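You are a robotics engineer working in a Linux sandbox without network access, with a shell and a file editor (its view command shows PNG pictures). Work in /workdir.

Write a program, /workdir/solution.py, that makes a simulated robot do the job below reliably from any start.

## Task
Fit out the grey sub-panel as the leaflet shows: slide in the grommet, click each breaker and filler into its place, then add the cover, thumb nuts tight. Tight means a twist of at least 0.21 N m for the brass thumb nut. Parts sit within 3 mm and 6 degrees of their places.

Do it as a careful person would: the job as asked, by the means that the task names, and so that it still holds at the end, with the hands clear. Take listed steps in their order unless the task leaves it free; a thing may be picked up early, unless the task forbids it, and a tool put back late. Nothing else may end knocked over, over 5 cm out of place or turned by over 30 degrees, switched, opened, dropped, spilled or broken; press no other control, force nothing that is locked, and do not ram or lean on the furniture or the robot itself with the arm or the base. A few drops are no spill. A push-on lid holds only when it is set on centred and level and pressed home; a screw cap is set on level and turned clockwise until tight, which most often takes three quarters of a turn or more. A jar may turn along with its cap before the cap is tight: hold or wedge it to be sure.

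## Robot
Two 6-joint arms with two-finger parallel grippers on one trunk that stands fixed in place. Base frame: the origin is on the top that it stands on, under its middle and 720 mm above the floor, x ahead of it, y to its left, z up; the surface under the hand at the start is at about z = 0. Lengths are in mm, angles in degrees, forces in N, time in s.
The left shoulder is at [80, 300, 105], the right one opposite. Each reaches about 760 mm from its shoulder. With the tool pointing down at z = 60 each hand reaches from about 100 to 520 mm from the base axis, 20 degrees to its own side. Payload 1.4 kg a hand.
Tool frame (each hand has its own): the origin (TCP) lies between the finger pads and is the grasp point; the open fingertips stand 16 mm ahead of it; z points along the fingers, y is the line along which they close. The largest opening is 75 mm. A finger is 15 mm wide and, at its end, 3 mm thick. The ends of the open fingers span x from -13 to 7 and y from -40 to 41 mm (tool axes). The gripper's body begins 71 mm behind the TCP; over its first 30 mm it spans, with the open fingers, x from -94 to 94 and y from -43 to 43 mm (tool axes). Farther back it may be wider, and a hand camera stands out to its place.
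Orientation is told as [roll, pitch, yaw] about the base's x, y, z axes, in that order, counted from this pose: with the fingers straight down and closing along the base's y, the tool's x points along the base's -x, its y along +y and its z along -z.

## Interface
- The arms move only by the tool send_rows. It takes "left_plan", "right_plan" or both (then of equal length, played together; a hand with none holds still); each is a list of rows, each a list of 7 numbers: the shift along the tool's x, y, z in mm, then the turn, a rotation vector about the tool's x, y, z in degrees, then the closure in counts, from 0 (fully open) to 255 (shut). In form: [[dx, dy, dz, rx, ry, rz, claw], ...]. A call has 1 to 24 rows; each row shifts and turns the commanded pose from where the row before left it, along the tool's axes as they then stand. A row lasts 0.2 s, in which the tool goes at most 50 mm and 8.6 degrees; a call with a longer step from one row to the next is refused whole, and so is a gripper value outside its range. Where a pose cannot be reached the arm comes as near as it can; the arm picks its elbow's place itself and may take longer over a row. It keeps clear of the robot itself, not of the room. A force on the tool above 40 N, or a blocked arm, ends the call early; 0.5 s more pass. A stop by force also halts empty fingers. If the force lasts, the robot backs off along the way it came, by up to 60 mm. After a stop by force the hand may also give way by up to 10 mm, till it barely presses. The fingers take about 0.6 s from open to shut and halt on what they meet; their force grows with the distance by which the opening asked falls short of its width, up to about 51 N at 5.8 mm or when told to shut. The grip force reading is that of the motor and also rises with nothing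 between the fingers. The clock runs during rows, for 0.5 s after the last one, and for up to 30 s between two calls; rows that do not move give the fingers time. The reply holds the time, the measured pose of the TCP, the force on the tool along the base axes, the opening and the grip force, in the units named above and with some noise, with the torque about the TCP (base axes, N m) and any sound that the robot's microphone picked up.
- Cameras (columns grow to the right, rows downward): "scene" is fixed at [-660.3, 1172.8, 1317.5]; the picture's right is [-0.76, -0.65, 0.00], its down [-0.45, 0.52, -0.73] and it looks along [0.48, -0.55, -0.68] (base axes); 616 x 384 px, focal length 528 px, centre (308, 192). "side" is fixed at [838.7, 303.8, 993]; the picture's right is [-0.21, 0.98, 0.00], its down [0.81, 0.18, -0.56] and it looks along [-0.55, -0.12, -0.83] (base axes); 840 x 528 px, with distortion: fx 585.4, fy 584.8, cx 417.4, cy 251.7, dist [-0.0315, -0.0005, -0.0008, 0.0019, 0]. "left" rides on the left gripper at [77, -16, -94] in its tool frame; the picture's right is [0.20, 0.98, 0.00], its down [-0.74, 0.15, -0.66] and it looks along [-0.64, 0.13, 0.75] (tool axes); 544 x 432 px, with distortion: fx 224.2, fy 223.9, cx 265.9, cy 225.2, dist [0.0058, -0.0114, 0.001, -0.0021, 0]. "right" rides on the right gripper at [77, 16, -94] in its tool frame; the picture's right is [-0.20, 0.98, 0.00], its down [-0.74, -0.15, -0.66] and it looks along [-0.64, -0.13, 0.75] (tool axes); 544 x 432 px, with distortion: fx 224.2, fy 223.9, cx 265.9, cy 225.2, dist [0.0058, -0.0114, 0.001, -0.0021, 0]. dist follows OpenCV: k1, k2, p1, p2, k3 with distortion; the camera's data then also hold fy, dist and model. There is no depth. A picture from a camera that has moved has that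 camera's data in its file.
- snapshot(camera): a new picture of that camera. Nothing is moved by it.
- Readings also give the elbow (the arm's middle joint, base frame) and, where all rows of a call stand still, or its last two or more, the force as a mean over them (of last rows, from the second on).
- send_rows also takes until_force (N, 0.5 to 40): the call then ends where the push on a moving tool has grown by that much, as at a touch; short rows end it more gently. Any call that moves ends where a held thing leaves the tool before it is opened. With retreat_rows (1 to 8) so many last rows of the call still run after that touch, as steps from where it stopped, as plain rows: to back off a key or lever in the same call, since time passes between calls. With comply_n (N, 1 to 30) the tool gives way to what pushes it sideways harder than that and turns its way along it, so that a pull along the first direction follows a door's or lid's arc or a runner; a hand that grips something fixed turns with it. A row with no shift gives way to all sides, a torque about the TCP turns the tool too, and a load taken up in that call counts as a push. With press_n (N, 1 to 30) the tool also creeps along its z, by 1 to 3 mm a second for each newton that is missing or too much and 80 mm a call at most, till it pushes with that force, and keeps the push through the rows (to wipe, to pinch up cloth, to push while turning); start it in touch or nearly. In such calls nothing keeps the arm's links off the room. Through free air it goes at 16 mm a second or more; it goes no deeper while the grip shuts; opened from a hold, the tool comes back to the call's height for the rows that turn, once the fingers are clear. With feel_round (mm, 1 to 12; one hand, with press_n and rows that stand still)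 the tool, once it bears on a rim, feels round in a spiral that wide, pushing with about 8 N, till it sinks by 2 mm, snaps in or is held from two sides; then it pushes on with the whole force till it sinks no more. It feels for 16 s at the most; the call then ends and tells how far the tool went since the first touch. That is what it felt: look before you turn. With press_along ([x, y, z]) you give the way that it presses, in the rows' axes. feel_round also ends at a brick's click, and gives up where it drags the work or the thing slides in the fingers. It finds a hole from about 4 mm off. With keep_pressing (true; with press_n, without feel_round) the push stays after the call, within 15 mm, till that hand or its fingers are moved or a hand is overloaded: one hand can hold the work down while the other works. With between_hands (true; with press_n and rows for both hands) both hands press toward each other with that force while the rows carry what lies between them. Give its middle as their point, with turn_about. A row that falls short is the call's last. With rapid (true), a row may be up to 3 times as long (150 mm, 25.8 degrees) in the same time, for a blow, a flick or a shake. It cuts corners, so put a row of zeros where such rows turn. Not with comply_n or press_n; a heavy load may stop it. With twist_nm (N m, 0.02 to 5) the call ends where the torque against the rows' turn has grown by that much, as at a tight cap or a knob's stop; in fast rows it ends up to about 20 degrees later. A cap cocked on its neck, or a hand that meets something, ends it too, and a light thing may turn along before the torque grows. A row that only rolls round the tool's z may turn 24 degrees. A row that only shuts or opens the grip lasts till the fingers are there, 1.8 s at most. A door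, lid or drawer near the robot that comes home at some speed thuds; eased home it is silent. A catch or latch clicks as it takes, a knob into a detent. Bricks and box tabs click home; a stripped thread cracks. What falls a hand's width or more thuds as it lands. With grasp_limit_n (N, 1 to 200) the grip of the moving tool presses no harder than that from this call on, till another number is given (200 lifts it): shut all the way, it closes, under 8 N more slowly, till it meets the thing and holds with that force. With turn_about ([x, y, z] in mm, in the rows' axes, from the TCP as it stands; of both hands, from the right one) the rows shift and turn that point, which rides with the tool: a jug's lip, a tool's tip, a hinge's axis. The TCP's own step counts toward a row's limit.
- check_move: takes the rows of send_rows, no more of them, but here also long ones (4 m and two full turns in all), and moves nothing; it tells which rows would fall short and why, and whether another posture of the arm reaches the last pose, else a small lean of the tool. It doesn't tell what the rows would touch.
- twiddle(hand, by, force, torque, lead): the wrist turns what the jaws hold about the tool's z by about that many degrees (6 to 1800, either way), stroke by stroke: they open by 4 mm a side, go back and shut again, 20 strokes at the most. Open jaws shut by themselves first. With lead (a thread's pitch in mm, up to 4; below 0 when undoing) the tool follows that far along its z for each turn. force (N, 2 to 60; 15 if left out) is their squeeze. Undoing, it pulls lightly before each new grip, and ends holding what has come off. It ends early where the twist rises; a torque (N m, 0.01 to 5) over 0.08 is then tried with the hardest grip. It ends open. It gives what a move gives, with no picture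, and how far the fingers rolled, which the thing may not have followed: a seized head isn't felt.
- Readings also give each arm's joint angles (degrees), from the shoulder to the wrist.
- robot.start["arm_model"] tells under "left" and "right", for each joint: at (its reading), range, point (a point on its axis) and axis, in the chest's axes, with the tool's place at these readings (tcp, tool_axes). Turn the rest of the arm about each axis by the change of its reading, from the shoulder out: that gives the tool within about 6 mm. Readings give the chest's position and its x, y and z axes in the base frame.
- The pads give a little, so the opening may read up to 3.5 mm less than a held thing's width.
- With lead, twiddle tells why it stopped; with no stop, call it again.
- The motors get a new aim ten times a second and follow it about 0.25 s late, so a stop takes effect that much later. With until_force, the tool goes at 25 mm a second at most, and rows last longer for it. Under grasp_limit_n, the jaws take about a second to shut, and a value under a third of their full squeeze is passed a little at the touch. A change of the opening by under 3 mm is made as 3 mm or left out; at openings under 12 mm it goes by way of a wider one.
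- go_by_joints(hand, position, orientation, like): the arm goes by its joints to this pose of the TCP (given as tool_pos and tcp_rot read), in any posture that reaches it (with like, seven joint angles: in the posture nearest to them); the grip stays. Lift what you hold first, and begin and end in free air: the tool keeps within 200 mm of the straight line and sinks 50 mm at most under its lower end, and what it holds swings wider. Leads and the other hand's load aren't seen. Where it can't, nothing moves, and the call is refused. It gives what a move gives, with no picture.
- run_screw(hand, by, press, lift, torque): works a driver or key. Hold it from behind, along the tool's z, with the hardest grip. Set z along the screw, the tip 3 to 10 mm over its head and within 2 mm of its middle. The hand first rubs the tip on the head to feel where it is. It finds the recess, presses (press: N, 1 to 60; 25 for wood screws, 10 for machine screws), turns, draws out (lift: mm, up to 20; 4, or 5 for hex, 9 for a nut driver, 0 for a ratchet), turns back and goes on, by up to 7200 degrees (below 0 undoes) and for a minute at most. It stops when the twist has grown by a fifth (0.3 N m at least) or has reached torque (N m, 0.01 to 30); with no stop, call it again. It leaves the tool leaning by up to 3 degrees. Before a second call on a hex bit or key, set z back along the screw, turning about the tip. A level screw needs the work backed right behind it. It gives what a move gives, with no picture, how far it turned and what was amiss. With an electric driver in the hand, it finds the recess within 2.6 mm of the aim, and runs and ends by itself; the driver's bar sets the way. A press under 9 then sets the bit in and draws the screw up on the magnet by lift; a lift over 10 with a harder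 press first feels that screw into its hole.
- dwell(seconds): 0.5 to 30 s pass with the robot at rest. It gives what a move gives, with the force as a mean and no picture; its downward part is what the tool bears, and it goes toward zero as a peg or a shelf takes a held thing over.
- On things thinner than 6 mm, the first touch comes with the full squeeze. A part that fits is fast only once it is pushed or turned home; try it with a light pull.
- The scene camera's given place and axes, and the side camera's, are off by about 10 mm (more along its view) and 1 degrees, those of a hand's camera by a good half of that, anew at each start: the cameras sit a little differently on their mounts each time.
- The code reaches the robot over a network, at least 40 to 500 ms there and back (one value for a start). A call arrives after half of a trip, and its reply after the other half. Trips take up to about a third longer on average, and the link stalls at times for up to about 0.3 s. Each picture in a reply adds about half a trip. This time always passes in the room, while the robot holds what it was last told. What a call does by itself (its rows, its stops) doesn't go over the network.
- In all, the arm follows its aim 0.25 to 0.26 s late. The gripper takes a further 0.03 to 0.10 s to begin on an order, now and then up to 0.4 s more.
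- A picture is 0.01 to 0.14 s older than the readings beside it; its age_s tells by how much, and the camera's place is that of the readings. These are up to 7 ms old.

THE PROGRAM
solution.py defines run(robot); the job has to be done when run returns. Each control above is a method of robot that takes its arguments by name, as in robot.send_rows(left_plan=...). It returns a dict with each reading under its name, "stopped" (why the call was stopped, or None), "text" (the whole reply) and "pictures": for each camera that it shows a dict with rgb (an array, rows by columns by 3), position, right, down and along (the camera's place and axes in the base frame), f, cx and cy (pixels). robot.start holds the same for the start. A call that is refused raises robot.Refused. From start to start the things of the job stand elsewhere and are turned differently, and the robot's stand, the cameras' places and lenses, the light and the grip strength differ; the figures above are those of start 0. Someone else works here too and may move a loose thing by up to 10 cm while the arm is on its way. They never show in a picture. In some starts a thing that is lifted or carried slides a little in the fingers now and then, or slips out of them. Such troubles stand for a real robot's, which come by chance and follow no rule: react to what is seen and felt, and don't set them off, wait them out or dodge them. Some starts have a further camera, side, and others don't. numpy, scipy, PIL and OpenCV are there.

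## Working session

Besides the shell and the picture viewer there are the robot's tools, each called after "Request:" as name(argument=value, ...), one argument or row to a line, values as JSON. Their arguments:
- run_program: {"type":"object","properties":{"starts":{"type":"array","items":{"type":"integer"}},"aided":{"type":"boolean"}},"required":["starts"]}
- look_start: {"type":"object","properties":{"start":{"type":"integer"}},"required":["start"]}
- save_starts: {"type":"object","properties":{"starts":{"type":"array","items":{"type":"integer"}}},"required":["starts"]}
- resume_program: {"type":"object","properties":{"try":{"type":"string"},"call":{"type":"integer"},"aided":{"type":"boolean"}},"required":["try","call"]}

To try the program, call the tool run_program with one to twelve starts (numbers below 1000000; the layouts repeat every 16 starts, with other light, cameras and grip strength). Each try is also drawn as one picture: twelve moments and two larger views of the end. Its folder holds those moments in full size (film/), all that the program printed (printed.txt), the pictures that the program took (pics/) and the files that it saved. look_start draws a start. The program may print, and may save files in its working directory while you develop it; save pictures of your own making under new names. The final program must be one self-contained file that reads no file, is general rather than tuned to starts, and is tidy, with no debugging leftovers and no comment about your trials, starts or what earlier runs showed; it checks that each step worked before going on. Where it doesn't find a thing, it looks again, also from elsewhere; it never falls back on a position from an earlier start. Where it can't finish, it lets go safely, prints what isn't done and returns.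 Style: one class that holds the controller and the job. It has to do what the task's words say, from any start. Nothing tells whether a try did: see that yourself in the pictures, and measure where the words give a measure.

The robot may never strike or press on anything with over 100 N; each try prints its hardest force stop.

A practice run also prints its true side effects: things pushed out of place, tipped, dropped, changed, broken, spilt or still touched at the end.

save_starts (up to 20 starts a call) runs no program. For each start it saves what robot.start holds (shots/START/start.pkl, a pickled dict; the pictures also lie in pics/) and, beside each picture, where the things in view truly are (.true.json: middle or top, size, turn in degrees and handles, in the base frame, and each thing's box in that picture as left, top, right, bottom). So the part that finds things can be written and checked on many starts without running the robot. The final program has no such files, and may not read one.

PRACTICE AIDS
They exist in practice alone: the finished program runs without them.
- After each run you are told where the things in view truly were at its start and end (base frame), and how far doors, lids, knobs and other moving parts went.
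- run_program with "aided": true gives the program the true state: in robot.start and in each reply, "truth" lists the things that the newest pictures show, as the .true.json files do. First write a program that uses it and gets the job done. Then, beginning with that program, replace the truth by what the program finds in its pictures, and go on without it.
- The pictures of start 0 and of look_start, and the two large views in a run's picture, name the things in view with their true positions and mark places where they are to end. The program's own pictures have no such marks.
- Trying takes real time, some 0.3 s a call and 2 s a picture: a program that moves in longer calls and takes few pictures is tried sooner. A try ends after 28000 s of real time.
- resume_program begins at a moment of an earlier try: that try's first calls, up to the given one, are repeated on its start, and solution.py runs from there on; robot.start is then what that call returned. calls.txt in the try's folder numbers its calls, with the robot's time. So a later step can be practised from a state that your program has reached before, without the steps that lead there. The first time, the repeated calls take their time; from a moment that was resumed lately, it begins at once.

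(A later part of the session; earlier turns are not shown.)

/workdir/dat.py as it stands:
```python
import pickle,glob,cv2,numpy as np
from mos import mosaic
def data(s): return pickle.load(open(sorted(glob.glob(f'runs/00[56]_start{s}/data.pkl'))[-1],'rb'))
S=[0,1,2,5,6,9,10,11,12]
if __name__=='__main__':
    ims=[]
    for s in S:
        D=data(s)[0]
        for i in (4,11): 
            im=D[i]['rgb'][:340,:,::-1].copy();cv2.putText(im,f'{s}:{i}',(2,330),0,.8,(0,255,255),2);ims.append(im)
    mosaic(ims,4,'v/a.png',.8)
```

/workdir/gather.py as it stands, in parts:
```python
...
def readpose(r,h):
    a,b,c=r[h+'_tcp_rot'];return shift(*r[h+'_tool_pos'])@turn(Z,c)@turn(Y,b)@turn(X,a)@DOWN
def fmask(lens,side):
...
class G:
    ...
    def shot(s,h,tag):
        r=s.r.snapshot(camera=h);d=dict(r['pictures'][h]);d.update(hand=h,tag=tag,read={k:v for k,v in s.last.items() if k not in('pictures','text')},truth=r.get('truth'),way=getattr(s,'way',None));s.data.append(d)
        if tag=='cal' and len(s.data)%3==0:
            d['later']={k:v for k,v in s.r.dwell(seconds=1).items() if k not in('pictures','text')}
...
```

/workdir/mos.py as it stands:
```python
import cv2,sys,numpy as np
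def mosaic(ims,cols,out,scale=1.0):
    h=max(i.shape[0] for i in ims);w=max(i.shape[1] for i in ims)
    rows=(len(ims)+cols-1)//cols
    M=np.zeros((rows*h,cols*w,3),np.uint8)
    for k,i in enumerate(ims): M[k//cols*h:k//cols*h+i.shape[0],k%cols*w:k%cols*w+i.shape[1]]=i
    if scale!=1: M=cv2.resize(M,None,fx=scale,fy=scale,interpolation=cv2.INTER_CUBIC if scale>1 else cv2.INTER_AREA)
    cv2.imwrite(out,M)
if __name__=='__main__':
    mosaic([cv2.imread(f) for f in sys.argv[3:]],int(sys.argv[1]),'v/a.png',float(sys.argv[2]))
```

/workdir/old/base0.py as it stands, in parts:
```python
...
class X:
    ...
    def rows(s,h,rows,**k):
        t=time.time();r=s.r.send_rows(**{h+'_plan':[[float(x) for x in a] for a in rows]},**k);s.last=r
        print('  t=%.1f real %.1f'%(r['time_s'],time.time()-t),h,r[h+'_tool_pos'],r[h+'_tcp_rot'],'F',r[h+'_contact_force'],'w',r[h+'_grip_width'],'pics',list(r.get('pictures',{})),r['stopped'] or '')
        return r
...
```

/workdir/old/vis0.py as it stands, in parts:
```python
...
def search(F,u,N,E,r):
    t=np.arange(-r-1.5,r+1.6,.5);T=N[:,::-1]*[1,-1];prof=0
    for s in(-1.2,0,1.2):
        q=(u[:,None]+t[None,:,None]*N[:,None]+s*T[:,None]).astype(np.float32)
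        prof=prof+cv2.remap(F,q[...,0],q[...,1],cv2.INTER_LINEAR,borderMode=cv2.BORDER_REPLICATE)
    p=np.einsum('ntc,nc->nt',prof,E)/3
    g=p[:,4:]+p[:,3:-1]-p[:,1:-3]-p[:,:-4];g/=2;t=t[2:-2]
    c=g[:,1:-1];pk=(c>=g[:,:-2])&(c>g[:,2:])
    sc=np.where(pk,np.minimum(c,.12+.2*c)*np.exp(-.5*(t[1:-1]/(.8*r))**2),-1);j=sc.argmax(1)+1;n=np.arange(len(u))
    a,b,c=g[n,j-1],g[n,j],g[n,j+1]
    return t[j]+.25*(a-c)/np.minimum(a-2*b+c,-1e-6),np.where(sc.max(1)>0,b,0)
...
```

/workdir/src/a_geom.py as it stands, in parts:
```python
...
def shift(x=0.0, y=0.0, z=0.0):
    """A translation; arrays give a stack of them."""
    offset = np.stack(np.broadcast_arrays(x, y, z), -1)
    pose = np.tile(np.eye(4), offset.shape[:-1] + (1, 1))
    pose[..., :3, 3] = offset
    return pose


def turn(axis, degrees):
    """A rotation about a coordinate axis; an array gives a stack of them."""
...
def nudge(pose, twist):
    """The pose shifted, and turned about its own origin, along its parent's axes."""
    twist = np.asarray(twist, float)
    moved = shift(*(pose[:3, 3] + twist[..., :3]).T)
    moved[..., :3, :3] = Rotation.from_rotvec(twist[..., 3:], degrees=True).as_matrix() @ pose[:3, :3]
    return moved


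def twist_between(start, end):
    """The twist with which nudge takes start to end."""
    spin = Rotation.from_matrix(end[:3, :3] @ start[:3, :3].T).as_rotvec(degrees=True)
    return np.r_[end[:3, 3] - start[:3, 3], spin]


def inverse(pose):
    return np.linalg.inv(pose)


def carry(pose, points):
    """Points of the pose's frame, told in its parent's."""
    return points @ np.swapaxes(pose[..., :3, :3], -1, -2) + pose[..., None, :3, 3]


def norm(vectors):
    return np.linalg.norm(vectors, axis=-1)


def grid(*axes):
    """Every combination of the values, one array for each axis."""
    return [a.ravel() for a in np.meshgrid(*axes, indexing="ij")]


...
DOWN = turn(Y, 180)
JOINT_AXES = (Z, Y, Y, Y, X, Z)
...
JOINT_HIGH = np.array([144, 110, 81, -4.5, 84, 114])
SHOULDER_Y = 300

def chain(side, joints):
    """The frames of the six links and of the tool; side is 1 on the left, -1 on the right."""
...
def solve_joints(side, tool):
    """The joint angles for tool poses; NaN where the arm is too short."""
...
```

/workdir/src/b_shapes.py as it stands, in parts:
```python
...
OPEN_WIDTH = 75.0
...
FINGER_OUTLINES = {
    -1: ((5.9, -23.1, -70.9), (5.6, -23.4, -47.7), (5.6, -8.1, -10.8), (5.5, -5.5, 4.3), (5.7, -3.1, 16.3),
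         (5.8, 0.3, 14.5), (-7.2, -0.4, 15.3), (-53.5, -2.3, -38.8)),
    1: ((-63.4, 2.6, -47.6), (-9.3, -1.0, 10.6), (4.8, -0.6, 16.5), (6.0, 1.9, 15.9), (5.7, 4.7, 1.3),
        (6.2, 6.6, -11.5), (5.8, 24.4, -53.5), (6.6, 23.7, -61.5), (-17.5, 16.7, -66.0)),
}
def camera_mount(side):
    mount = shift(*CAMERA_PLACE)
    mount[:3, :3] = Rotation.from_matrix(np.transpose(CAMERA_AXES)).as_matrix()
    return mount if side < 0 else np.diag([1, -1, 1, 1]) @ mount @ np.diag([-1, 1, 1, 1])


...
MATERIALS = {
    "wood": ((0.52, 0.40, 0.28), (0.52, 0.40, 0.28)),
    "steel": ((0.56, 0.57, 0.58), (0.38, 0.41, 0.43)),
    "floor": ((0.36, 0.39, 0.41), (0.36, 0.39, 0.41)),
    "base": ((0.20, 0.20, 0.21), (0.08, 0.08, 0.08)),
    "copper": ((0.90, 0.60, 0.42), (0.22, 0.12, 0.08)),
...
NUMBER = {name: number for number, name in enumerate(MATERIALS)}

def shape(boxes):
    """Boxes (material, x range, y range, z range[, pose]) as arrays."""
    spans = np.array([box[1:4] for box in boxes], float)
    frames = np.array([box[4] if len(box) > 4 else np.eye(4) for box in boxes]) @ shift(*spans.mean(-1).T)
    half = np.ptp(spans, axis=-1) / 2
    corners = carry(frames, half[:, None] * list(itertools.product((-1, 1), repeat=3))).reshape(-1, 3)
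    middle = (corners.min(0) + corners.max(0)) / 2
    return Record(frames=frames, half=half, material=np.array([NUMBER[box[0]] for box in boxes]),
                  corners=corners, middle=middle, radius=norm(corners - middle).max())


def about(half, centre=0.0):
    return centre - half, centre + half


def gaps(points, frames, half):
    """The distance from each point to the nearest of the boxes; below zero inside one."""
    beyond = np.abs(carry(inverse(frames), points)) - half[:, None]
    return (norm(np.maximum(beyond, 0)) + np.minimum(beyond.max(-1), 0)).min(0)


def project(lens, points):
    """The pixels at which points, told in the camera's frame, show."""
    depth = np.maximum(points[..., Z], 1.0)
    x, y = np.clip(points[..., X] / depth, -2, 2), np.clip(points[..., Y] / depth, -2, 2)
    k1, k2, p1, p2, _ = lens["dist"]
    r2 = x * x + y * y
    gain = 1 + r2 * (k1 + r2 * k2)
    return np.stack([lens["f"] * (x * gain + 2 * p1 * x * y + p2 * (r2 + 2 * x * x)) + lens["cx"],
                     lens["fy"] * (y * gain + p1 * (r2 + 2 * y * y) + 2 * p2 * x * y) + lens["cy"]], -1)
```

View /workdir/v/b.png

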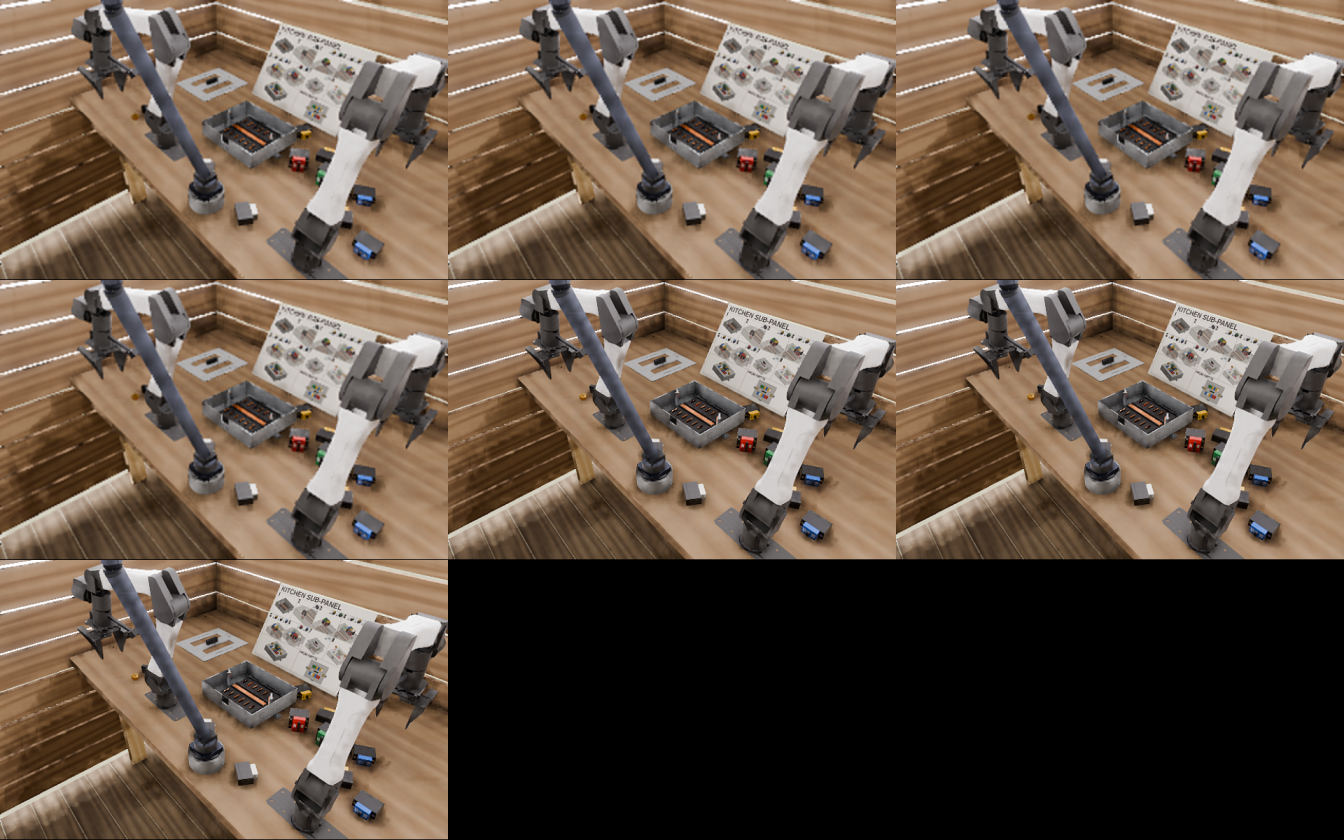

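View /workdir/v/a.png

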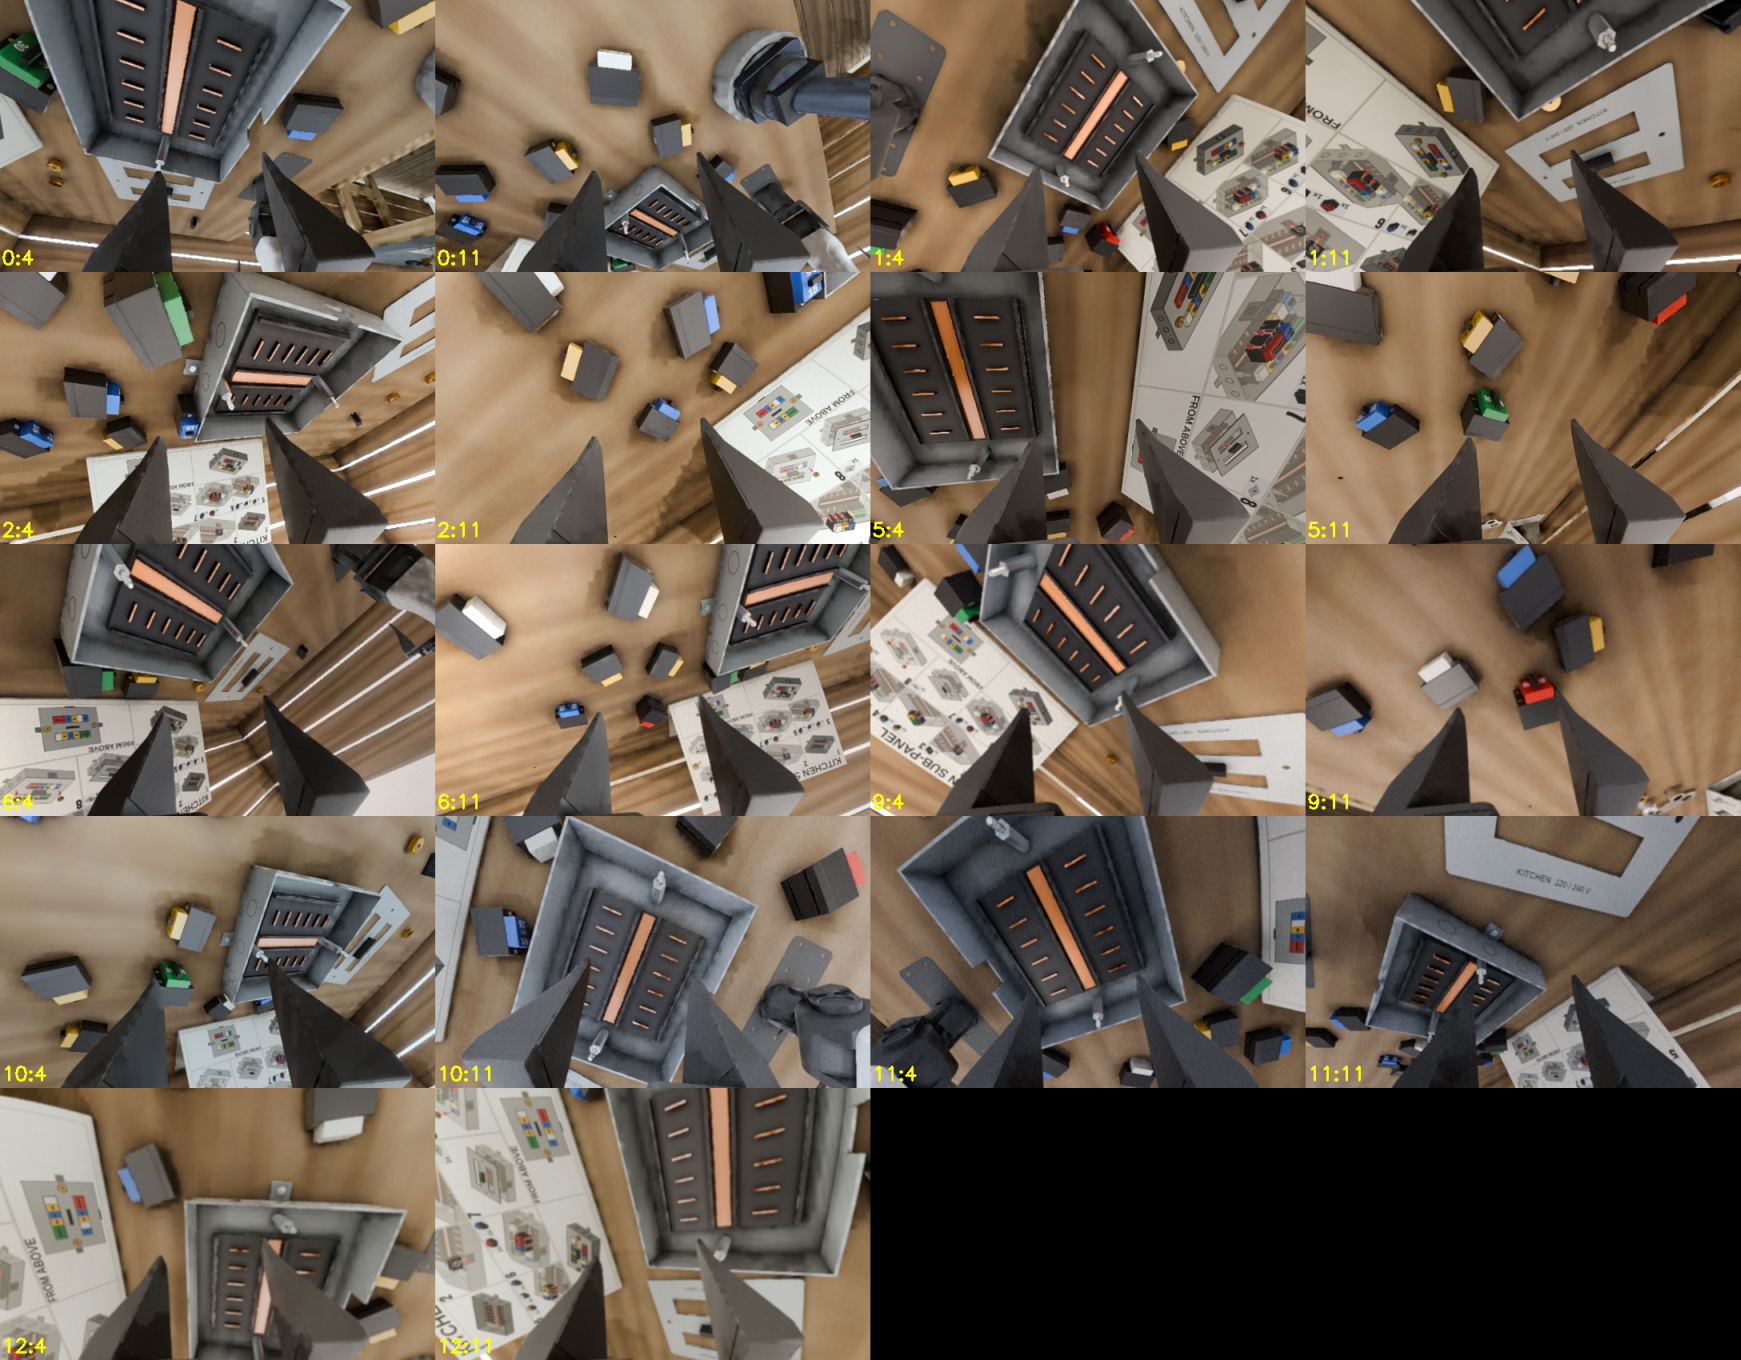

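```bash
cd /workdir; python3 - <<'EOF'
s=open('src/b_shapes.py').read()
i=s.index('def shape(boxes)')
s=s[:i]+'''def shape(boxes):
    """Boxes (material, x range, y range, z range[, pose]) as arrays, with points along their edges."""
    spans = np.array([box[1:4] for box in boxes], float)
    frames = np.array([box[4] if len(box) > 4 else np.eye(4) for box in boxes]) @ shift(*spans.mean(-1).T)
    half = np.ptp(spans, axis=-1) / 2
    corners = carry(frames, half[:, None] * list(itertools.product((-1, 1), repeat=3))).reshape(-1, 3)
    middle = (corners.min(0) + corners.max(0)) / 2
    radius = norm(corners - middle).max()
    edges = [np.zeros((0, 6))]
    for box, frame, size in zip(boxes, frames, half):
        for axis in np.flatnonzero(size > 1.9) if box[0] != "other" else ():
            count = max(1, int(2 * size[axis] / np.clip(radius / 25, 2.5, 8)))
            spots = np.roll(np.transpose(grid((2 * np.arange(count) + 1) / count - 1, (-1, 1), (-1, 1))), axis, 1)
            edges.append(np.c_[carry(frame, spots * size), np.tile(frame[:3, axis], (len(spots), 1))])
    return Record(frames=frames, half=half, material=np.array([NUMBER[box[0]] for box in boxes]),
                  corners=corners, middle=middle, radius=radius, edges=np.vstack(edges))


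def about(half, centre=0.0):
    return centre - half, centre + half


def ring(material, inner, outer, height, sides=12):
    chord = about(outer * np.tan(np.pi / sides))
    return [(material, (inner, outer), chord, height, turn(Z, 360 * i / sides)) for i in range(sides)]


PITCH = 25.4
ROW_X = 45.0
SEAT_Z = 14.0
RIM_Z = 55.6
STUD_Y = 103.0
STUD_TOP = 76.6
NOTCH = (-106.5, 0.0, 25.6)


def panel_boxes():
    """The panel's x points away from its notch."""
    boxes = [("floor", about(105), about(122), (0, 3)), ("steel", (105, 108), about(125), (0, RIM_Z)),
             ("steel", (-108, -105), about(18), (0, NOTCH[Z])), ("base", about(81.6), about(81.6), (3, SEAT_Z)),
             ("copper", about(8), about(78), (SEAT_Z, 15.8))]
    for s in (-1, 1):
        boxes += [("steel", about(105), about(1.5, s * 123.5), (0, RIM_Z)),
                  ("steel", (-108, -105), (s * 18, s * 125), (0, RIM_Z)),
                  ("steel", about(11.7), (s * 125, s * 146.8), (0, 2.5)),
                  ("stud", about(5.1), about(5.1, s * STUD_Y), (3, 54.7)),
                  ("stud", about(2.3), about(2.3, s * STUD_Y), (54.7, STUD_TOP))]
        boxes += [("base", about(1.8, s * x), about(81.6), (SEAT_Z, 20.2)) for x in (13.2, 76.8)]
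        boxes += [("copper", about(12, s * ROW_X), about(1.22, (i - 2.5) * PITCH), (SEAT_Z, 21.5)) for i in range(6)]
    return boxes


def breaker_boxes(colour, poles):
    """A breaker stands on its z = 0, with its grooves along x."""
    half = poles * PITCH / 2 - 0.4
    grooves = [side for y in (np.arange(poles) - (poles - 1) / 2) * PITCH for side in about(1.7, y)]
    boxes = [("body", about(29), foot, (0, 9)) for foot in np.reshape([-half, *grooves, half], (-1, 2))]
    boxes += [("body", about(29), about(half), (9, 40)), (colour, about(18), about(half), (40, 54))]
    return boxes + ([("rubber", about(3.25), about(half - 6.2), (54, 61))] if colour != "white" else [])


def cover_boxes():
    """The cover's axes are the panel's when it is on."""
    sheet = (0, 2.5)
    boxes = [("plate", about(25), about(78), sheet), ("rubber", about(6.25), about(30), (sheet[1], 26))]
    for s in (-1, 1):
        boxes += [("plate", (s * 65, s * 108), about(125), sheet), ("plate", about(65), (s * 78, s * 125), sheet)]
    return boxes


POLES = {"green": 2, "red": 2, "blue": 1, "yellow": 1, "white": 1}
SHAPES = {
    **{colour: shape(breaker_boxes(colour, poles)) for colour, poles in POLES.items()},
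    "panel": shape(panel_boxes()),
    "cover": shape(cover_boxes()),
    "grommet": shape([("rubber", about(2.2), about(18), (4, 34))]
                     + [("rubber", (s * 2.2, s * 7), about(22), (0, 34)) for s in (-1, 1)]),
    "nut": shape(ring("brass", 3, 14, (7, 18)) + ring("brass", 3, 8, (0, 7), 8)),
    "leaflet": shape([("white", (0, 3), about(210), (0, 303), turn(Y, 29))]),
}


def gaps(points, frames, half):
    """The distance from each point to the nearest of the boxes; below zero inside one."""
    beyond = np.abs(carry(inverse(frames), points)) - half[:, None]
    return (norm(np.maximum(beyond, 0)) + np.minimum(beyond.max(-1), 0)).min(0)


def gather(things):
    """The boxes of several things, in the base frame."""
    return Record(frames=np.concatenate([thing.pose @ thing.shape.frames for thing in things]),
                  half=np.concatenate([thing.shape.half for thing in things]),
                  material=np.concatenate([thing.shape.material for thing in things]))


def cast(eye, rays, boxes):
    """For each ray: how far along it the first box lies, its material and how level the face is."""
    turned = boxes.frames[:, :3, :3]
    start = np.einsum("mij,mi->jm", turned, eye - boxes.frames[:, :3, 3])[..., None].astype(np.float32)
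    slope = 1 / (turned.transpose(2, 0, 1).astype(np.float32) @ rays.T.astype(np.float32) + 1e-12)
    middle, spread = -start * slope, boxes.half.T[..., None].astype(np.float32) * np.abs(slope)
    entries = middle - spread
    entry = entries.max(0)
    entry[(entry > (middle + spread).min(0)) | (entry < 0)] = np.inf
    box, ray = entry.argmin(0), np.arange(len(rays))
    hit = np.isfinite(entry[box, ray])
    level = np.where(hit, turned[box, Z, entries[:, box, ray].argmax(0)] ** 2, 1)
    return entry[box, ray], np.where(hit, boxes.material[box], NUMBER["wood"]), level
'''
open('src/b_shapes.py','w').write(s)
EOF
cat > src/c_sight.py <<'EOF'


# Pictures are read as brightness, red against blue and green against both.
OPPONENTS = np.array([[1 / 3, 1 / 3, 1 / 3], [0.7, 0, -0.7], [-0.4, 0.8, -0.4]], np.float32)
TINTS = np.array(list(MATERIALS.values())) @ OPPONENTS.T


def project(lens, points):
    """The pixels at which points, told in the camera's frame, show."""
    depth = np.maximum(points[..., Z], 1.0)
    x, y = np.clip(points[..., X] / depth, -2, 2), np.clip(points[..., Y] / depth, -2, 2)
    k1, k2, p1, p2, _ = lens["dist"]
    r2 = x * x + y * y
    gain = 1 + r2 * (k1 + r2 * k2)
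    return np.stack([lens["f"] * (x * gain + 2 * p1 * x * y + p2 * (r2 + 2 * x * x)) + lens["cx"],
                     lens["fy"] * (y * gain + p1 * (r2 + 2 * y * y) + 2 * p2 * x * y) + lens["cy"]], -1)


def pixels_of(view, points):
    return project(view.lens, carry(inverse(view.camera), points))


def rays_of(view, pixels):
    """The directions, in the base frame, in which the pixels look."""
    lens = view.lens
    rays = np.c_[(pixels - (lens["cx"], lens["cy"])) / lens["f"], np.ones(len(pixels))]
    rays[:, :2] += (pixels - project(lens, rays)) / lens["f"]
    return rays @ view.camera[:3, :3].T


def on_level(view, pixels, height):
    """Where the pixels' rays meet a level plane."""
    eye, rays = view.camera[:3, 3], rays_of(view, pixels)
    return eye + rays * (height - eye[Z]) / np.minimum(rays[:, Z:], -1e-3)


def sample(image, pixels):
    """The image's values at the pixels; zero outside it."""
    spots = pixels.reshape(-1, 2).astype(np.float32)
    padded = np.resize(spots, (len(spots) // 256 + 1, 256, 2)) if len(spots) else np.zeros((1, 1, 2), np.float32)
    values = cv2.remap(image, padded, None, cv2.INTER_LINEAR).reshape(-1, *image.shape[2:])
    return values[:len(spots)].reshape(pixels.shape[:-1] + image.shape[2:])


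def finger_outline(side, width):
    """For each finger, the corners of its outline as the hand's camera sees it, in the tool's frame."""
    return [((np.array(corners) + (0, sign * width / 2, 0)) * (1, -side, 1))[::-side]
            for sign, corners in FINGER_OUTLINES.items()]


def hand_mask(lens, side, width, mount):
    """One where the hand does not hide the room from its camera."""
    clear = np.zeros(lens["rgb"].shape[:2], np.uint8)
    clear[4:-4, 4:-4] = 1
    rail = np.transpose(grid((4, -90), (-62, 62), (-67, -85)))
    for corners in finger_outline(side, width) + [rail]:
        hull = cv2.convexHull(project(lens, carry(inverse(mount), corners)).round().astype(np.int32))
        cv2.fillConvexPoly(clear, hull, 0)
        cv2.polylines(clear, [hull], True, 0, 7)
    return clear.astype(np.float32)


def seen_edges(view, thing, pose, others):
    """The thing's edges that should show: rows of point, direction and the colour step across them."""
    eye = view.camera[:3, 3]
    edges = thing.shape.edges
    edges = edges[sample(view.clear, pixels_of(view, carry(pose, edges[:, :3]))) > 0.99]
    boxes = gather([Record(shape=thing.shape, pose=pose)] + others)
    rays = carry(pose, edges[:, :3]) - eye
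    shows = (cast(eye, rays, boxes)[0] > 0.996) & (rays @ view.camera[:3, Z] > 20)
    edges, rays = edges[shows], rays[shows]
    across = np.cross(rays, edges[:, 3:] @ pose[:3, :3].T)
    step, usable = 0, norm(across) > 0.25 * norm(rays)
    across *= (norm(rays) / norm(across) / view.lens["f"])[:, None]
    for sign in (-1, 1):
        _, material, level = cast(eye, rays + sign * across, boxes)
        step = step + sign * (TINTS[material, 0] * level[:, None] + TINTS[material, 1] * (1 - level[:, None]))
        usable &= material != NUMBER["other"]
    usable &= norm(step) > 0.07
    return np.c_[edges[usable], step[usable] / norm(step[usable])[:, None]]


def edge_pixels(view, edges, pose):
    """Where the edges show, and the picture's directions across them."""
    points = carry(pose, edges[:, :3])
    pixels = pixels_of(view, points)
    along = pixels_of(view, points + edges[:, 3:6] @ pose[:3, :3].T) - pixels
    return points, pixels, along[:, ::-1] * (-1, 1) / (norm(along)[:, None] + 1e-9)


def find_steps(view, pixels, normals, steps, reach):
    """How far off, across each edge, the picture has its colour step, and how strong that is."""
    offsets = np.arange(-reach - 1.5, reach + 1.6, 0.5)
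    spots = pixels[:, None] + offsets[:, None] * normals[:, None]
    along = 1.2 * normals[:, None, ::-1] * (1, -1)
    profile = np.einsum("ntc,nc->nt", sum(sample(view.colour, spots + k * along) for k in (-1, 0, 1)), steps) / 3
    rise = (profile[:, 4:] + profile[:, 3:-1] - profile[:, 1:-3] - profile[:, :-4]) / 2
    before, here, after, offsets = rise[:, :-2], rise[:, 1:-1], rise[:, 2:], offsets[3:-3]
    merit = np.minimum(here, 0.12 + 0.2 * here) * np.exp(-0.5 * (offsets / (0.8 * reach)) ** 2)
    merit = np.where((here >= before) & (here > after), merit, -1)
    best = np.arange(len(pixels)), merit.argmax(1)
    fine = 0.25 * (before - after)[best] / np.minimum((before - 2 * here + after)[best], -1e-6)
    return np.where(merit[best] > 0, [offsets[best[1]] + fine, here[best]], 0)


def align(view, edges, pose, expected, spread, reaches):
    """Move the pose till its edges lie on the picture's, given an expected pose and its covariance."""
    stiffness = np.linalg.inv(spread)
    for reach in reaches:
        points, pixels, normals = edge_pixels(view, edges, pose)
        offsets, strength = find_steps(view, pixels, normals, edges[:, 6:], reach)
        local = carry(inverse(view.camera), points)
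        pull = np.c_[normals, -(normals * local[:, :2]).sum(1) / local[:, Z]] * view.lens["f"] / local[:, Z:]
        pull = pull @ view.camera[:3, :3].T
        slopes = np.c_[pull, np.radians(np.cross(points - pose[:3, 3], pull))]
        away, twist = twist_between(expected, pose), np.zeros(6)
        for tolerance in np.array([2, 2, 1, 1, 1]) * max(0.45, reach / 4):
            misfit = offsets - slopes @ twist
            weights = np.clip(strength / 0.08, 0, 1) ** 2 / (1 + (misfit / tolerance) ** 2) ** 2
            information = slopes.T @ (slopes * weights[:, None])
            evidence = slopes.T @ (weights * offsets)
            twist = np.linalg.solve(information + stiffness, evidence - stiffness @ away)
        pose = nudge(pose, twist)
    agrees = (np.abs(misfit) < 0.8) & (strength > 0.025)
    return Record(pose=pose, information=information, evidence=evidence - information @ twist, edges=edges,
                  agrees=agrees, share=agrees.sum() / max(len(edges), 1))


def rough_align(view, edges, pose, spread, blurs, random):
    """Seek the pose at which the edges best meet the blurred picture's, by rounds of random trials."""
    edges = edges[::len(edges) // 300 + 1]
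    normals = edge_pixels(view, edges, pose)[2]
    wanted = (normals[:, :, None] * edges[:, None, 6:]).reshape(-1, 6)
    centre = np.zeros(6)
    for blur in blurs:
        smooth = cv2.GaussianBlur(view.colour, (0, 0), blur) * blur * 2.5
        slopes = np.dstack(np.gradient(smooth, axis=(1, 0))) * view.clear[..., None]
        twists = random.multivariate_normal(centre, spread, 500)
        pixels = pixels_of(view, carry(nudge(pose, twists), edges[:, :3]))
        met = np.concatenate([sample(slopes[..., i:i + 3].copy(), pixels) for i in (0, 3)], -1)
        best = twists[np.argsort(-np.clip((met * wanted).sum(-1), -0.05, 0.12).sum(1))[:25]]
        centre, spread = best[:5].mean(0), np.cov(best.T) + 0.05 * spread
    return nudge(pose, centre)
EOF
cat > src/d_filter.py <<'EOF'


class PanelFitter:
    """The controller and the job."""

    def __init__(self, robot):
        self.robot = robot
        self.random = np.random.default_rng(0)
        self.things = []
        self.panel = None
        self.covariance = np.zeros((36, 36))
        self.arms = [self.new_arm("right", -1, 0), self.new_arm("left", 1, 18)]
        self.read(robot.start)

    # What is known of the arms and the things: one Kalman filter.

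    def new_arm(self, name, side, first):
        """An arm's errors are six joint offsets, six amounts of play and its camera's mounting."""
        states = np.arange(first, first + 18)
        self.covariance[states, states] = np.repeat([3.0, PLAY, 5.0, 0.5], [6, 6, 3, 3]) ** 2
        return Record(name=name, side=side, states=states, errors=np.zeros(18), joints=None, claw=0, held=None,
                      lens=self.robot.start["pictures"][name], finger_looks=0)

    def read(self, reply):
        """Take in a reply's readings. Joints that have moved have new play."""
        for arm in self.arms:
            roll, pitch, yaw = reply[arm.name + "_tcp_rot"]
            tool = shift(*reply[arm.name + "_tool_pos"]) @ turn(Z, yaw) @ turn(Y, pitch) @ turn(X, roll) @ DOWN
            joints = solve_joints(arm.side, tool)
            if arm.joints is not None:
                travel = np.abs(joints - arm.joints)
                kept, offsets, play = np.exp(-travel / 6), arm.states[:6], arm.states[6:12]
                arm.errors[6:12] *= kept
                self.covariance[play] *= kept[:, None]
                self.covariance[:, play] *= kept
                self.covariance[play, play] += PLAY**2 * (1 - kept**2)
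                self.covariance[offsets, offsets] += DRIFT**2 * travel
            arm.joints, arm.width = joints, reply[arm.name + "_grip_width"]

    @staticmethod
    def bias(arm):
        return arm.errors[:6] + arm.errors[6:12]

    @staticmethod
    def mount(arm):
        return nudge(camera_mount(arm.side), arm.errors[12:])

    def links(self, arm):
        return chain(arm.side, arm.joints + self.bias(arm))

    def tool(self, arm):
        return self.links(arm)[6]

    def add(self, kind, pose, doubt=(60, 60, 20)):
        """Enter a thing that rests somewhere; its x, y and yaw join the filter."""
        count = len(self.covariance)
        self.covariance = np.pad(self.covariance, (0, 3))
        self.covariance[count:, count:] = np.diag(np.square(doubt))
        thing = Record(kind=kind, shape=SHAPES[kind], pose=pose, states=np.arange(count, count + 3), sightings=0)
        self.things.append(thing)
        return thing

    def sensitivity(self, arm, thing, pose):
        """How the thing's pose, as the arm's camera sees it, changes with each state."""
        links, slopes = self.links(arm), np.zeros((6, len(self.covariance)))
        axes = np.r_[links[range(6), :3, JOINT_AXES], links[6, :3, :3].T]
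        pivots = np.r_[links[:6, :3, 3], np.tile((links[6] @ self.mount(arm))[:3, 3], (3, 1))]
        turns = -np.c_[np.radians(np.cross(axes, pose[:3, 3] - pivots)), axes].T
        slopes[:3, arm.states[12:15]], slopes[:, arm.states[15:]] = -links[6, :3, :3], turns[:, 6:]
        if thing:
            slopes[:, arm.states[:12]] = np.tile(turns[:, :6], 2)
            slopes[[0, 1, 5], thing.states] = 1
        return slopes

    def absorb(self, view, thing, fit, floor):
        """Correct the filter by the fit of a thing, or with none of the fingers; floor is a fit's own error."""
        arm, before = view.arm, view.camera
        softening = np.linalg.inv(np.eye(6) + fit.information @ np.diag(np.repeat(floor, 3) ** 2))
        information, evidence = softening @ fit.information, softening @ fit.evidence
        change = np.zeros(len(self.covariance))
        for _ in range(3):
            moved = view.camera @ inverse(before)
            axes, seen = np.kron(np.eye(2), moved[:3, :3]), moved @ fit.pose
            slopes = axes.T @ self.sensitivity(arm, thing, seen)
            miss = axes.T @ twist_between(thing.pose if thing else self.tool(arm), seen) + slopes @ change
            reach = self.covariance @ slopes.T
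            gain = reach @ np.linalg.inv(np.eye(6) + information @ slopes @ reach)
            step = gain @ (information @ miss + evidence) - change
            change += step
            for other in self.arms:
                other.errors += step[other.states]
            for other in self.things:
                x, y, yaw = step[other.states]
                other.pose = nudge(other.pose, (x, y, 0, 0, 0, yaw))
            view.camera = self.tool(arm) @ self.mount(arm)
        self.covariance -= gain @ information @ reach.T
        self.covariance = (self.covariance + self.covariance.T) / 2

    # Looking.

    def view_of(self, arm, picture):
        """A hand camera's picture, white-balanced on the grey fingers, which also tell how it is mounted."""
        rgb = picture["rgb"].astype(np.float32) / 255
        mask = hand_mask(picture, arm.side, arm.width, self.mount(arm))
        grey = np.median(rgb[cv2.erode(1 - mask, np.ones((31, 31))) > 0], 0) + 0.01
        rgb *= grey.mean() / grey
        view = Record(arm=arm, lens=picture, rgb=rgb, colour=rgb @ OPPONENTS.T, clear=np.ones_like(mask),
                      camera=self.tool(arm) @ self.mount(arm))
        if arm.finger_looks < 4 and arm.width > OPEN_WIDTH - 1:
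            self.fit_fingers(view)
        view.clear = hand_mask(picture, arm.side, arm.width, self.mount(arm))
        return view

    def fit_fingers(self, view):
        arm, rows = view.arm, []
        for corners in finger_outline(arm.side, arm.width):
            for start, end in zip(corners, corners[1:]):
                count = max(2, int(norm(end - start) / 2.5))
                rows += [(*(start + (end - start) * (i + 0.5) / count), *(start - end) / norm(end - start), 0.6, 0.8, 0)
                         for i in range(count)]
        edges, tool = np.array(rows), self.tool(arm)
        slopes = self.sensitivity(arm, None, tool)
        spread = slopes @ self.covariance @ slopes.T
        start = tool if arm.finger_looks else rough_align(view, edges, tool, 2 * spread, (5, 3, 2), self.random)
        fit = align(view, edges, start, tool, spread, (4, 3, 2, 2))
        if fit.share > 0.55:
            self.absorb(view, None, fit, (0.3, 0.1))
            arm.finger_looks += 1
        return fit
EOF
sed -i 's/^SHOULDER_Y = 300/SHOULDER_Y = 300\nPLAY = 0.2\nDRIFT = 0.002/' src/a_geom.py
cat > dev.py <<'EOF'
import glob,pickle,time,sys
from dat import *
exec(''.join(open(f).read() for f in sorted(glob.glob('src/[a-y]_*.py'))))
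np.set_printoptions(precision=2,suppress=True,linewidth=200)
def fake(D):
    st=dict(D[0]['read']);st['pictures']={'left':D[0],'right':D[1]};return Record(start=st)
def drawfit(view,fits,s=1.0,text='',rows=350):
    im=cv2.resize((255*np.clip(view.rgb[:,:,::-1],0,1)**.8).astype(np.uint8),None,fx=s,fy=s,interpolation=cv2.INTER_CUBIC)
    for u,ok in fits:
        for p,w in zip(u,ok): cv2.circle(im,tuple((((p+.5)*s-.5)*16).astype(int).tolist()),12,(0,255,0) if w else (0,0,255),-1,cv2.LINE_AA,4)
    im=im[:int(rows*s)].copy();cv2.putText(im,text,(2,im.shape[0]-6),0,.6,(0,255,255),2);return im
def dots(view,fit): return edge_pixels(view,fit.edges,fit.pose)[1],fit.agrees
EOF
cat > t2.py <<'EOF'
from dev import *
ims=[]
for s in S:
    D=data(s)[0];J=PanelFitter(fake(D));out={'left':[],'right':[]};f0=J.fit_fingers
    def ff(view):
        cam=view.camera;fit=f0(view);out[view.arm.name].append((round(float(fit.share),2),view.arm.errors[12:].copy()))
        if len(out[view.arm.name])==1: ims.append(drawfit(Record(**{**vars(view),'camera':cam}),[dots(Record(**{**vars(view),'camera':cam}),fit)],rows=432)[160:])
    J.fit_fingers=ff
    for d in D:
        J.read(d['read']);arm=J.arms[d['hand']=='left'];J.view_of(arm,d)
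    for h,a in zip(('right','left'),J.arms): print(s,h,[o[0] for o in out[h]],out[h][0][1][:3],out[h][-1][1],np.sqrt(np.diag(J.covariance))[a.states[12:]])
mosaic(ims[:9],3,'v/a.png')
EOF
python3 t2.py
```

```text
0 right [0.84, 0.9, 0.75, 0.76] [1.25 1.02 2.07] [ 1.32  0.72  2.19 -0.44 -0.04 -0.05] [0.22 0.42 0.28 0.1  0.12 0.15]
0 left [0.89, 0.86, 0.6, 0.56] [ 0.25  1.   -2.95] [ 0.29  1.1  -2.92  0.13 -0.22 -0.35] [0.24 0.53 0.28 0.12 0.14 0.19]
1 right [0.87, 0.63, 0.87, 0.79] [ 3.04 -2.18 -3.1 ] [ 3.03 -2.15 -3.24 -0.21  0.17 -0.04] [0.23 0.48 0.31 0.11 0.14 0.17]
1 left [0.83, 0.69, 0.79, 0.68] [ 1.74 -1.39 -7.01] [ 1.74 -1.35 -7.1  -0.09 -0.    0.34] [0.25 0.49 0.31 0.11 0.15 0.18]
2 right [0.92, 0.85, 0.77, 0.95] [-3.62 -1.3   2.85] [-3.61 -1.5   2.97 -0.07 -0.18 -0.3 ] [0.21 0.42 0.24 0.1  0.11 0.16]
2 left [0.9, 0.56, 0.67, 0.72] [ 0.6   2.91 -7.61] [ 0.67  2.98 -7.59  0.53 -0.31 -0.46] [0.26 0.6  0.32 0.13 0.15 0.21]
5 right [0.89, 0.87, 0.6, 0.68] [-0.73 -1.83 -2.1 ] [-0.92 -1.56 -2.24  0.15  0.46  0.03] [0.24 0.45 0.31 0.11 0.13 0.16]
5 left [0.89, 0.71, 0.77, 0.89] [12.06  6.25 -7.8 ] [11.86  5.97 -8.08 -0.18  0.71 -0.42] [0.26 0.48 0.34 0.1  0.16 0.16]
6 right [0.73, 0.89, 0.83, 0.88] [ 3.09 -0.66 -2.23] [ 3.06 -0.94 -2.53 -0.07  0.29 -0.3 ] [0.23 0.45 0.27 0.1  0.13 0.17]
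6 left [0.85, 0.74, 0.82, 0.8] [  2.29  -8.43 -12.83] [  2.29  -8.36 -13.09   0.     0.21   0.19] [0.28 0.49 0.32 0.11 0.14 0.17]
9 right [0.77, 0.39, 0.56, 0.79, 0.77] [-0.32  7.41 -5.47] [-0.22  7.09 -5.62 -0.11  0.09 -0.51] [0.28 0.51 0.32 0.12 0.15 0.19]
9 left [0.9, 0.87, 0.87, 0.87] [-0.13  0.41  6.75] [-0.15  0.46  6.74 -0.05  0.38  0.17] [0.2  0.39 0.23 0.09 0.11 0.15]
10 right [0.91, 0.74, 0.75, 0.74] [-9.98 -0.7   7.93] [-10.08  -0.62   7.96   0.34   0.43  -0.02] [0.21 0.45 0.25 0.11 0.11 0.18]
10 left [0.83, 0.66, 0.7, 0.68] [-5.23  4.33  0.56] [-5.2   4.09  0.62 -0.3  -0.2  -0.29] [0.22 0.52 0.28 0.12 0.14 0.19]
11 right [0.75, 0.43, 0.77, 0.56, 0.86] [ 2.22 -0.88  7.37] [ 2.2  -0.98  7.4  -0.27  0.55 -0.21] [0.22 0.42 0.28 0.1  0.14 0.16]
11 left [0.9, 0.71, 0.72, 0.67] [-4.43 -1.44  1.11] [-4.49 -1.63  1.16  0.07 -0.27 -0.18] [0.22 0.42 0.26 0.1  0.12 0.16]
12 right [0.85, 0.78, 0.52, 0.6, 0.49, 0.86] [ 0.88  1.83 -0.67] [ 0.9   1.38 -0.87  0.4   0.41 -0.48] [0.26 0.53 0.31 0.12 0.14 0.2 ]
12 left [0.91, 0.92, 0.77, 0.77] [-3.97  2.68 -1.17] [-4.1   2.45 -1.13 -0.6   0.02  0.04] [0.22 0.48 0.26 0.11 0.12 0.18]
```

```bash
cd /workdir; cat > src/e_look.py <<'EOF'

    def body(self, arm):
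        """An arm's links and hand as boxes, for the other arm to avoid and for pictures to leave out."""
        links = self.links(arm)
        boxes = [("other", about(42), about(42), (0, 300), links[1]), ("other", (0, 290), about(42), (10, 105), links[2]),
                 ("other", about(48), about(48), (-120, 0), links[3]),
                 ("other", (-94, 107), about(60), (-166, -70), links[6]), ("other", (-65, 7), about(60), (-70, 16), links[6])]
        return Record(kind="arm", shape=shape(boxes), pose=np.eye(4))

    def scenery(self, view, thing=None):
        """Whatever else may show in a picture."""
        others = [other for other in self.things if other is not thing]
        return others + [FIXTURES] + [self.body(arm) for arm in self.arms if arm is not view.arm]

    def fit(self, view, thing, start, expected, spread, reach=7):
        """Fit a thing's edges to a picture."""
        eye = view.camera[:3, 3]
        line = carry(start, thing.shape.middle[None])[0] - eye
        others = []
        for other in self.scenery(view, thing):
            offset = carry(other.pose, other.shape.middle[None])[0] - eye
            aside = norm(np.cross(offset, line)) / norm(line)
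            if aside < other.shape.radius + 1.5 * thing.shape.radius * max(1, norm(offset) / norm(line)):
                others.append(other)
        fit = Record(pose=start)
        for reaches in ((reach, 0.6 * reach + 1, 3), (3, 2, 2)):
            edges = seen_edges(view, thing, fit.pose, others)
            if len(edges) < 12:
                return None
            fit = align(view, edges, fit.pose, expected, spread, reaches)
        away = twist_between(expected, fit.pose)
        fit.surprise = away @ np.linalg.solve(spread, away)
        return fit

    def spread_of(self, view, thing):
        slopes = self.sensitivity(view.arm, thing, thing.pose)
        return slopes @ self.covariance @ slopes.T + np.diag(np.repeat((0.5, 0.2), 3) ** 2)

    def bar_guesses(self, view):
        """Poses of the panel, from patches that could be its copper bus bar."""
        warm = (view.colour[..., 1] > 0.08) & (view.colour[..., 0] > 0.3) & (view.clear > 0)
        count, labels, stats, _ = cv2.connectedComponentsWithStats(cv2.erode(warm.astype(np.uint8), np.ones((3, 3))))
        for label in np.flatnonzero((stats[:, 4] > 120) & (stats[:, 4] < 9000)):
            spots = on_level(view, np.argwhere(labels == label)[:, ::-1], 16)[:, :2]
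            centre, sides, angle = cv2.minAreaRect(spots.astype(np.float32))
            if 8 < min(sides) < 26 and 60 < max(sides) < 210:
                yaw = (angle + 90 * (sides[0] > sides[1]) + 90) % 180 - 90
                for slide in {0, *np.round(np.array([-1, 1]) * max(0, 78 - max(sides) / 2) / 15) * 15}:
                    yield shift(*centre) @ turn(Z, yaw) @ shift(y=slide)

    def seek_panel(self, view):
        """Find the panel without trusting the arm's readings. Returns the best fit and the level guess."""
        best = None, None
        for guess in self.bar_guesses(view):
            panel = self.panel or self.add("panel", guess)
            spread = self.spread_of(view, panel)
            ray = (guess[:3, 3] - view.camera[:3, 3]) / norm(guess[:3, 3] - view.camera[:3, 3])
            loose = np.diag(np.square([3.0, 3, 3, 4, 4, 3]))
            loose[:3, :3] += 20**2 * np.outer(ray, ray) + 10**2 * np.outer(guess[:3, Y], guess[:3, Y])
            edges = seen_edges(view, panel, guess, [])
            for _ in range(2):
                start = rough_align(view, edges, guess, loose, (7, 5, 3.5, 2.5, 2), self.random)
                fit = self.fit(view, panel, start, panel.pose, spread)
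                if fit and (not best[0] or fit.agrees.sum() > best[0].agrees.sum()):
                    best = fit, guess
            if not self.panel:
                self.things.remove(panel)
        return best
EOF
cat >> src/c_sight.py <<'EOF'


# The robot's own mast and the feet of its arms.
FIXTURES = Record(kind="fixtures", pose=np.eye(4), shape=shape(
    [("other", about(50), about(50), (0, 90)), ("other", (-160, 30), about(30), (90, 900))]
    + [("other", (24, 103), about(102, side * SHOULDER_Y), (0, 8)) for side in (-1, 1)]
    + [("other", about(48, 60), about(48, side * SHOULDER_Y), (8, 150)) for side in (-1, 1)]))
EOF
cat > t3.py <<'EOF'
from dev import *
ims=[]
for s in map(int,sys.argv[1:]):
    D=data(s)[0];J=PanelFitter(fake(D));out=[];t=time.time()
    for i,d in enumerate(D):
        J.read(d['read']);arm=J.arms[d['hand']=='left'];v=J.view_of(arm,d)
        fit,g=J.seek_panel(v)
        if fit: out.append('%d%s:%d/%.2f/%.0f'%(i,d['hand'][0],fit.agrees.sum(),fit.share,fit.surprise));ims.append((fit.share,drawfit(v,[dots(v,fit)],text='%d:'%s+out[-1])))
        elif d['tag']=='cal': out.append('%d:none'%i)
    print(s,' '.join(out),'%.0fs'%(time.time()-t))
ims.sort(key=lambda a:a[0]);k=np.linspace(0,len(ims)*.6,12).astype(int)
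mosaic([ims[i][1] for i in k],3,'v/a.png')
EOF
export OMP_NUM_THREADS=1 OPENBLAS_NUM_THREADS=1; python3 t3.py 0 1 2 5 6 9 10 11 12
```

```text
0 2r:577/0.72/0 3r:467/0.72/0 4r:474/0.73/0 5r:648/0.76/0 6r:520/0.76/0 7r:600/0.71/0 11r:564/0.71/0 13l:586/0.64/1 14l:361/0.62/0 15l:420/0.69/1 16l:614/0.69/1 17l:490/0.79/1 18l:539/0.74/1 19l:34/0.36/1 8s
1 2r:336/0.75/0 3r:462/0.77/0 4r:632/0.78/0 5r:273/0.68/0 6r:261/0.69/0 7r:402/0.76/0 12r:146/0.74/1 13r:371/0.73/0 14r:22/0.21/1 16l:515/0.60/3 17l:551/0.69/2 18l:521/0.61/3 19l:518/0.61/3 20l:596/0.65/3 21l:596/0.65/3 22l:124/0.23/5 23l:254/0.62/2 11s
2 1r:26/0.12/3 2r:95/0.36/26 3r:552/0.72/1 4r:699/0.75/1 5r:692/0.74/1 6r:690/0.74/1 7r:614/0.74/2 10r:8/0.01/0 14:none 15l:45/0.32/2 16:none 17l:513/0.71/0 18:none 19:none 22l:355/0.70/1 28l:75/0.16/12 12s
5 2r:425/0.75/0 3:none 4r:523/0.80/0 5r:492/0.77/0 6r:403/0.77/0 7r:521/0.69/0 9r:88/0.30/1 10r:403/0.81/0 12r:117/0.15/1 13r:48/0.19/8 15r:489/0.75/0 17r:374/0.73/0 19:none 20l:499/0.79/0 21l:641/0.73/0 22:none 23:none 24:none 9s
6 2r:480/0.73/0 3r:674/0.82/1 4r:465/0.70/0 5r:527/0.77/1 6r:540/0.76/1 7r:641/0.84/0 11r:477/0.72/1 13l:484/0.76/0 14l:584/0.78/0 15l:668/0.81/0 16l:531/0.78/0 17l:490/0.77/0 18l:621/0.69/0 20l:103/0.39/77 25l:30/0.07/5 12s
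9 0l:8/0.40/0 1r:47/0.13/2 2:none 3r:437/0.71/1 4r:597/0.80/2 5r:541/0.80/1 6r:416/0.69/3 7r:382/0.68/0 10r:382/0.74/2 14r:505/0.81/1 17l:666/0.78/0 18l:680/0.79/0 19l:668/0.78/0 20l:684/0.80/0 21l:623/0.81/0 22l:622/0.81/0 23l:40/0.38/5 9s
10 0l:159/0.32/2 2r:557/0.70/1 3r:557/0.70/1 4r:591/0.73/1 5r:593/0.74/1 6r:580/0.72/1 7r:587/0.73/1 11l:462/0.75/0 12l:449/0.81/0 13l:449/0.78/1 14l:96/0.17/1 15l:511/0.80/0 16l:462/0.71/0 17l:61/0.11/0 19l:156/0.23/4 20l:54/0.13/3 22l:38/0.14/0 14s
11 0l:25/0.13/6 2r:577/0.86/0 3r:606/0.75/0 4r:509/0.81/0 5r:579/0.73/0 6r:560/0.84/0 7r:594/0.78/0 9r:35/0.05/1 11r:577/0.81/0 12r:403/0.75/0 13r:65/0.10/22 17l:587/0.82/1 18l:592/0.83/1 19l:566/0.77/1 20l:653/0.78/1 21l:532/0.71/1 22l:731/0.84/1 9s
12 0l:31/0.12/3 2r:22/0.10/1 3:none 4:none 5:none 6r:26/0.13/8 7r:309/0.60/0 9r:77/0.16/15 10r:98/0.19/42 11r:376/0.69/0 12r:75/0.12/17 13r:12/0.02/1 14r:18/0.03/1 15r:372/0.55/1 18l:52/0.09/2 19l:503/0.81/0 20l:503/0.81/0 21l:667/0.79/1 22:none 23l:72/0.12/1 26l:20/0.16/0 15s
```

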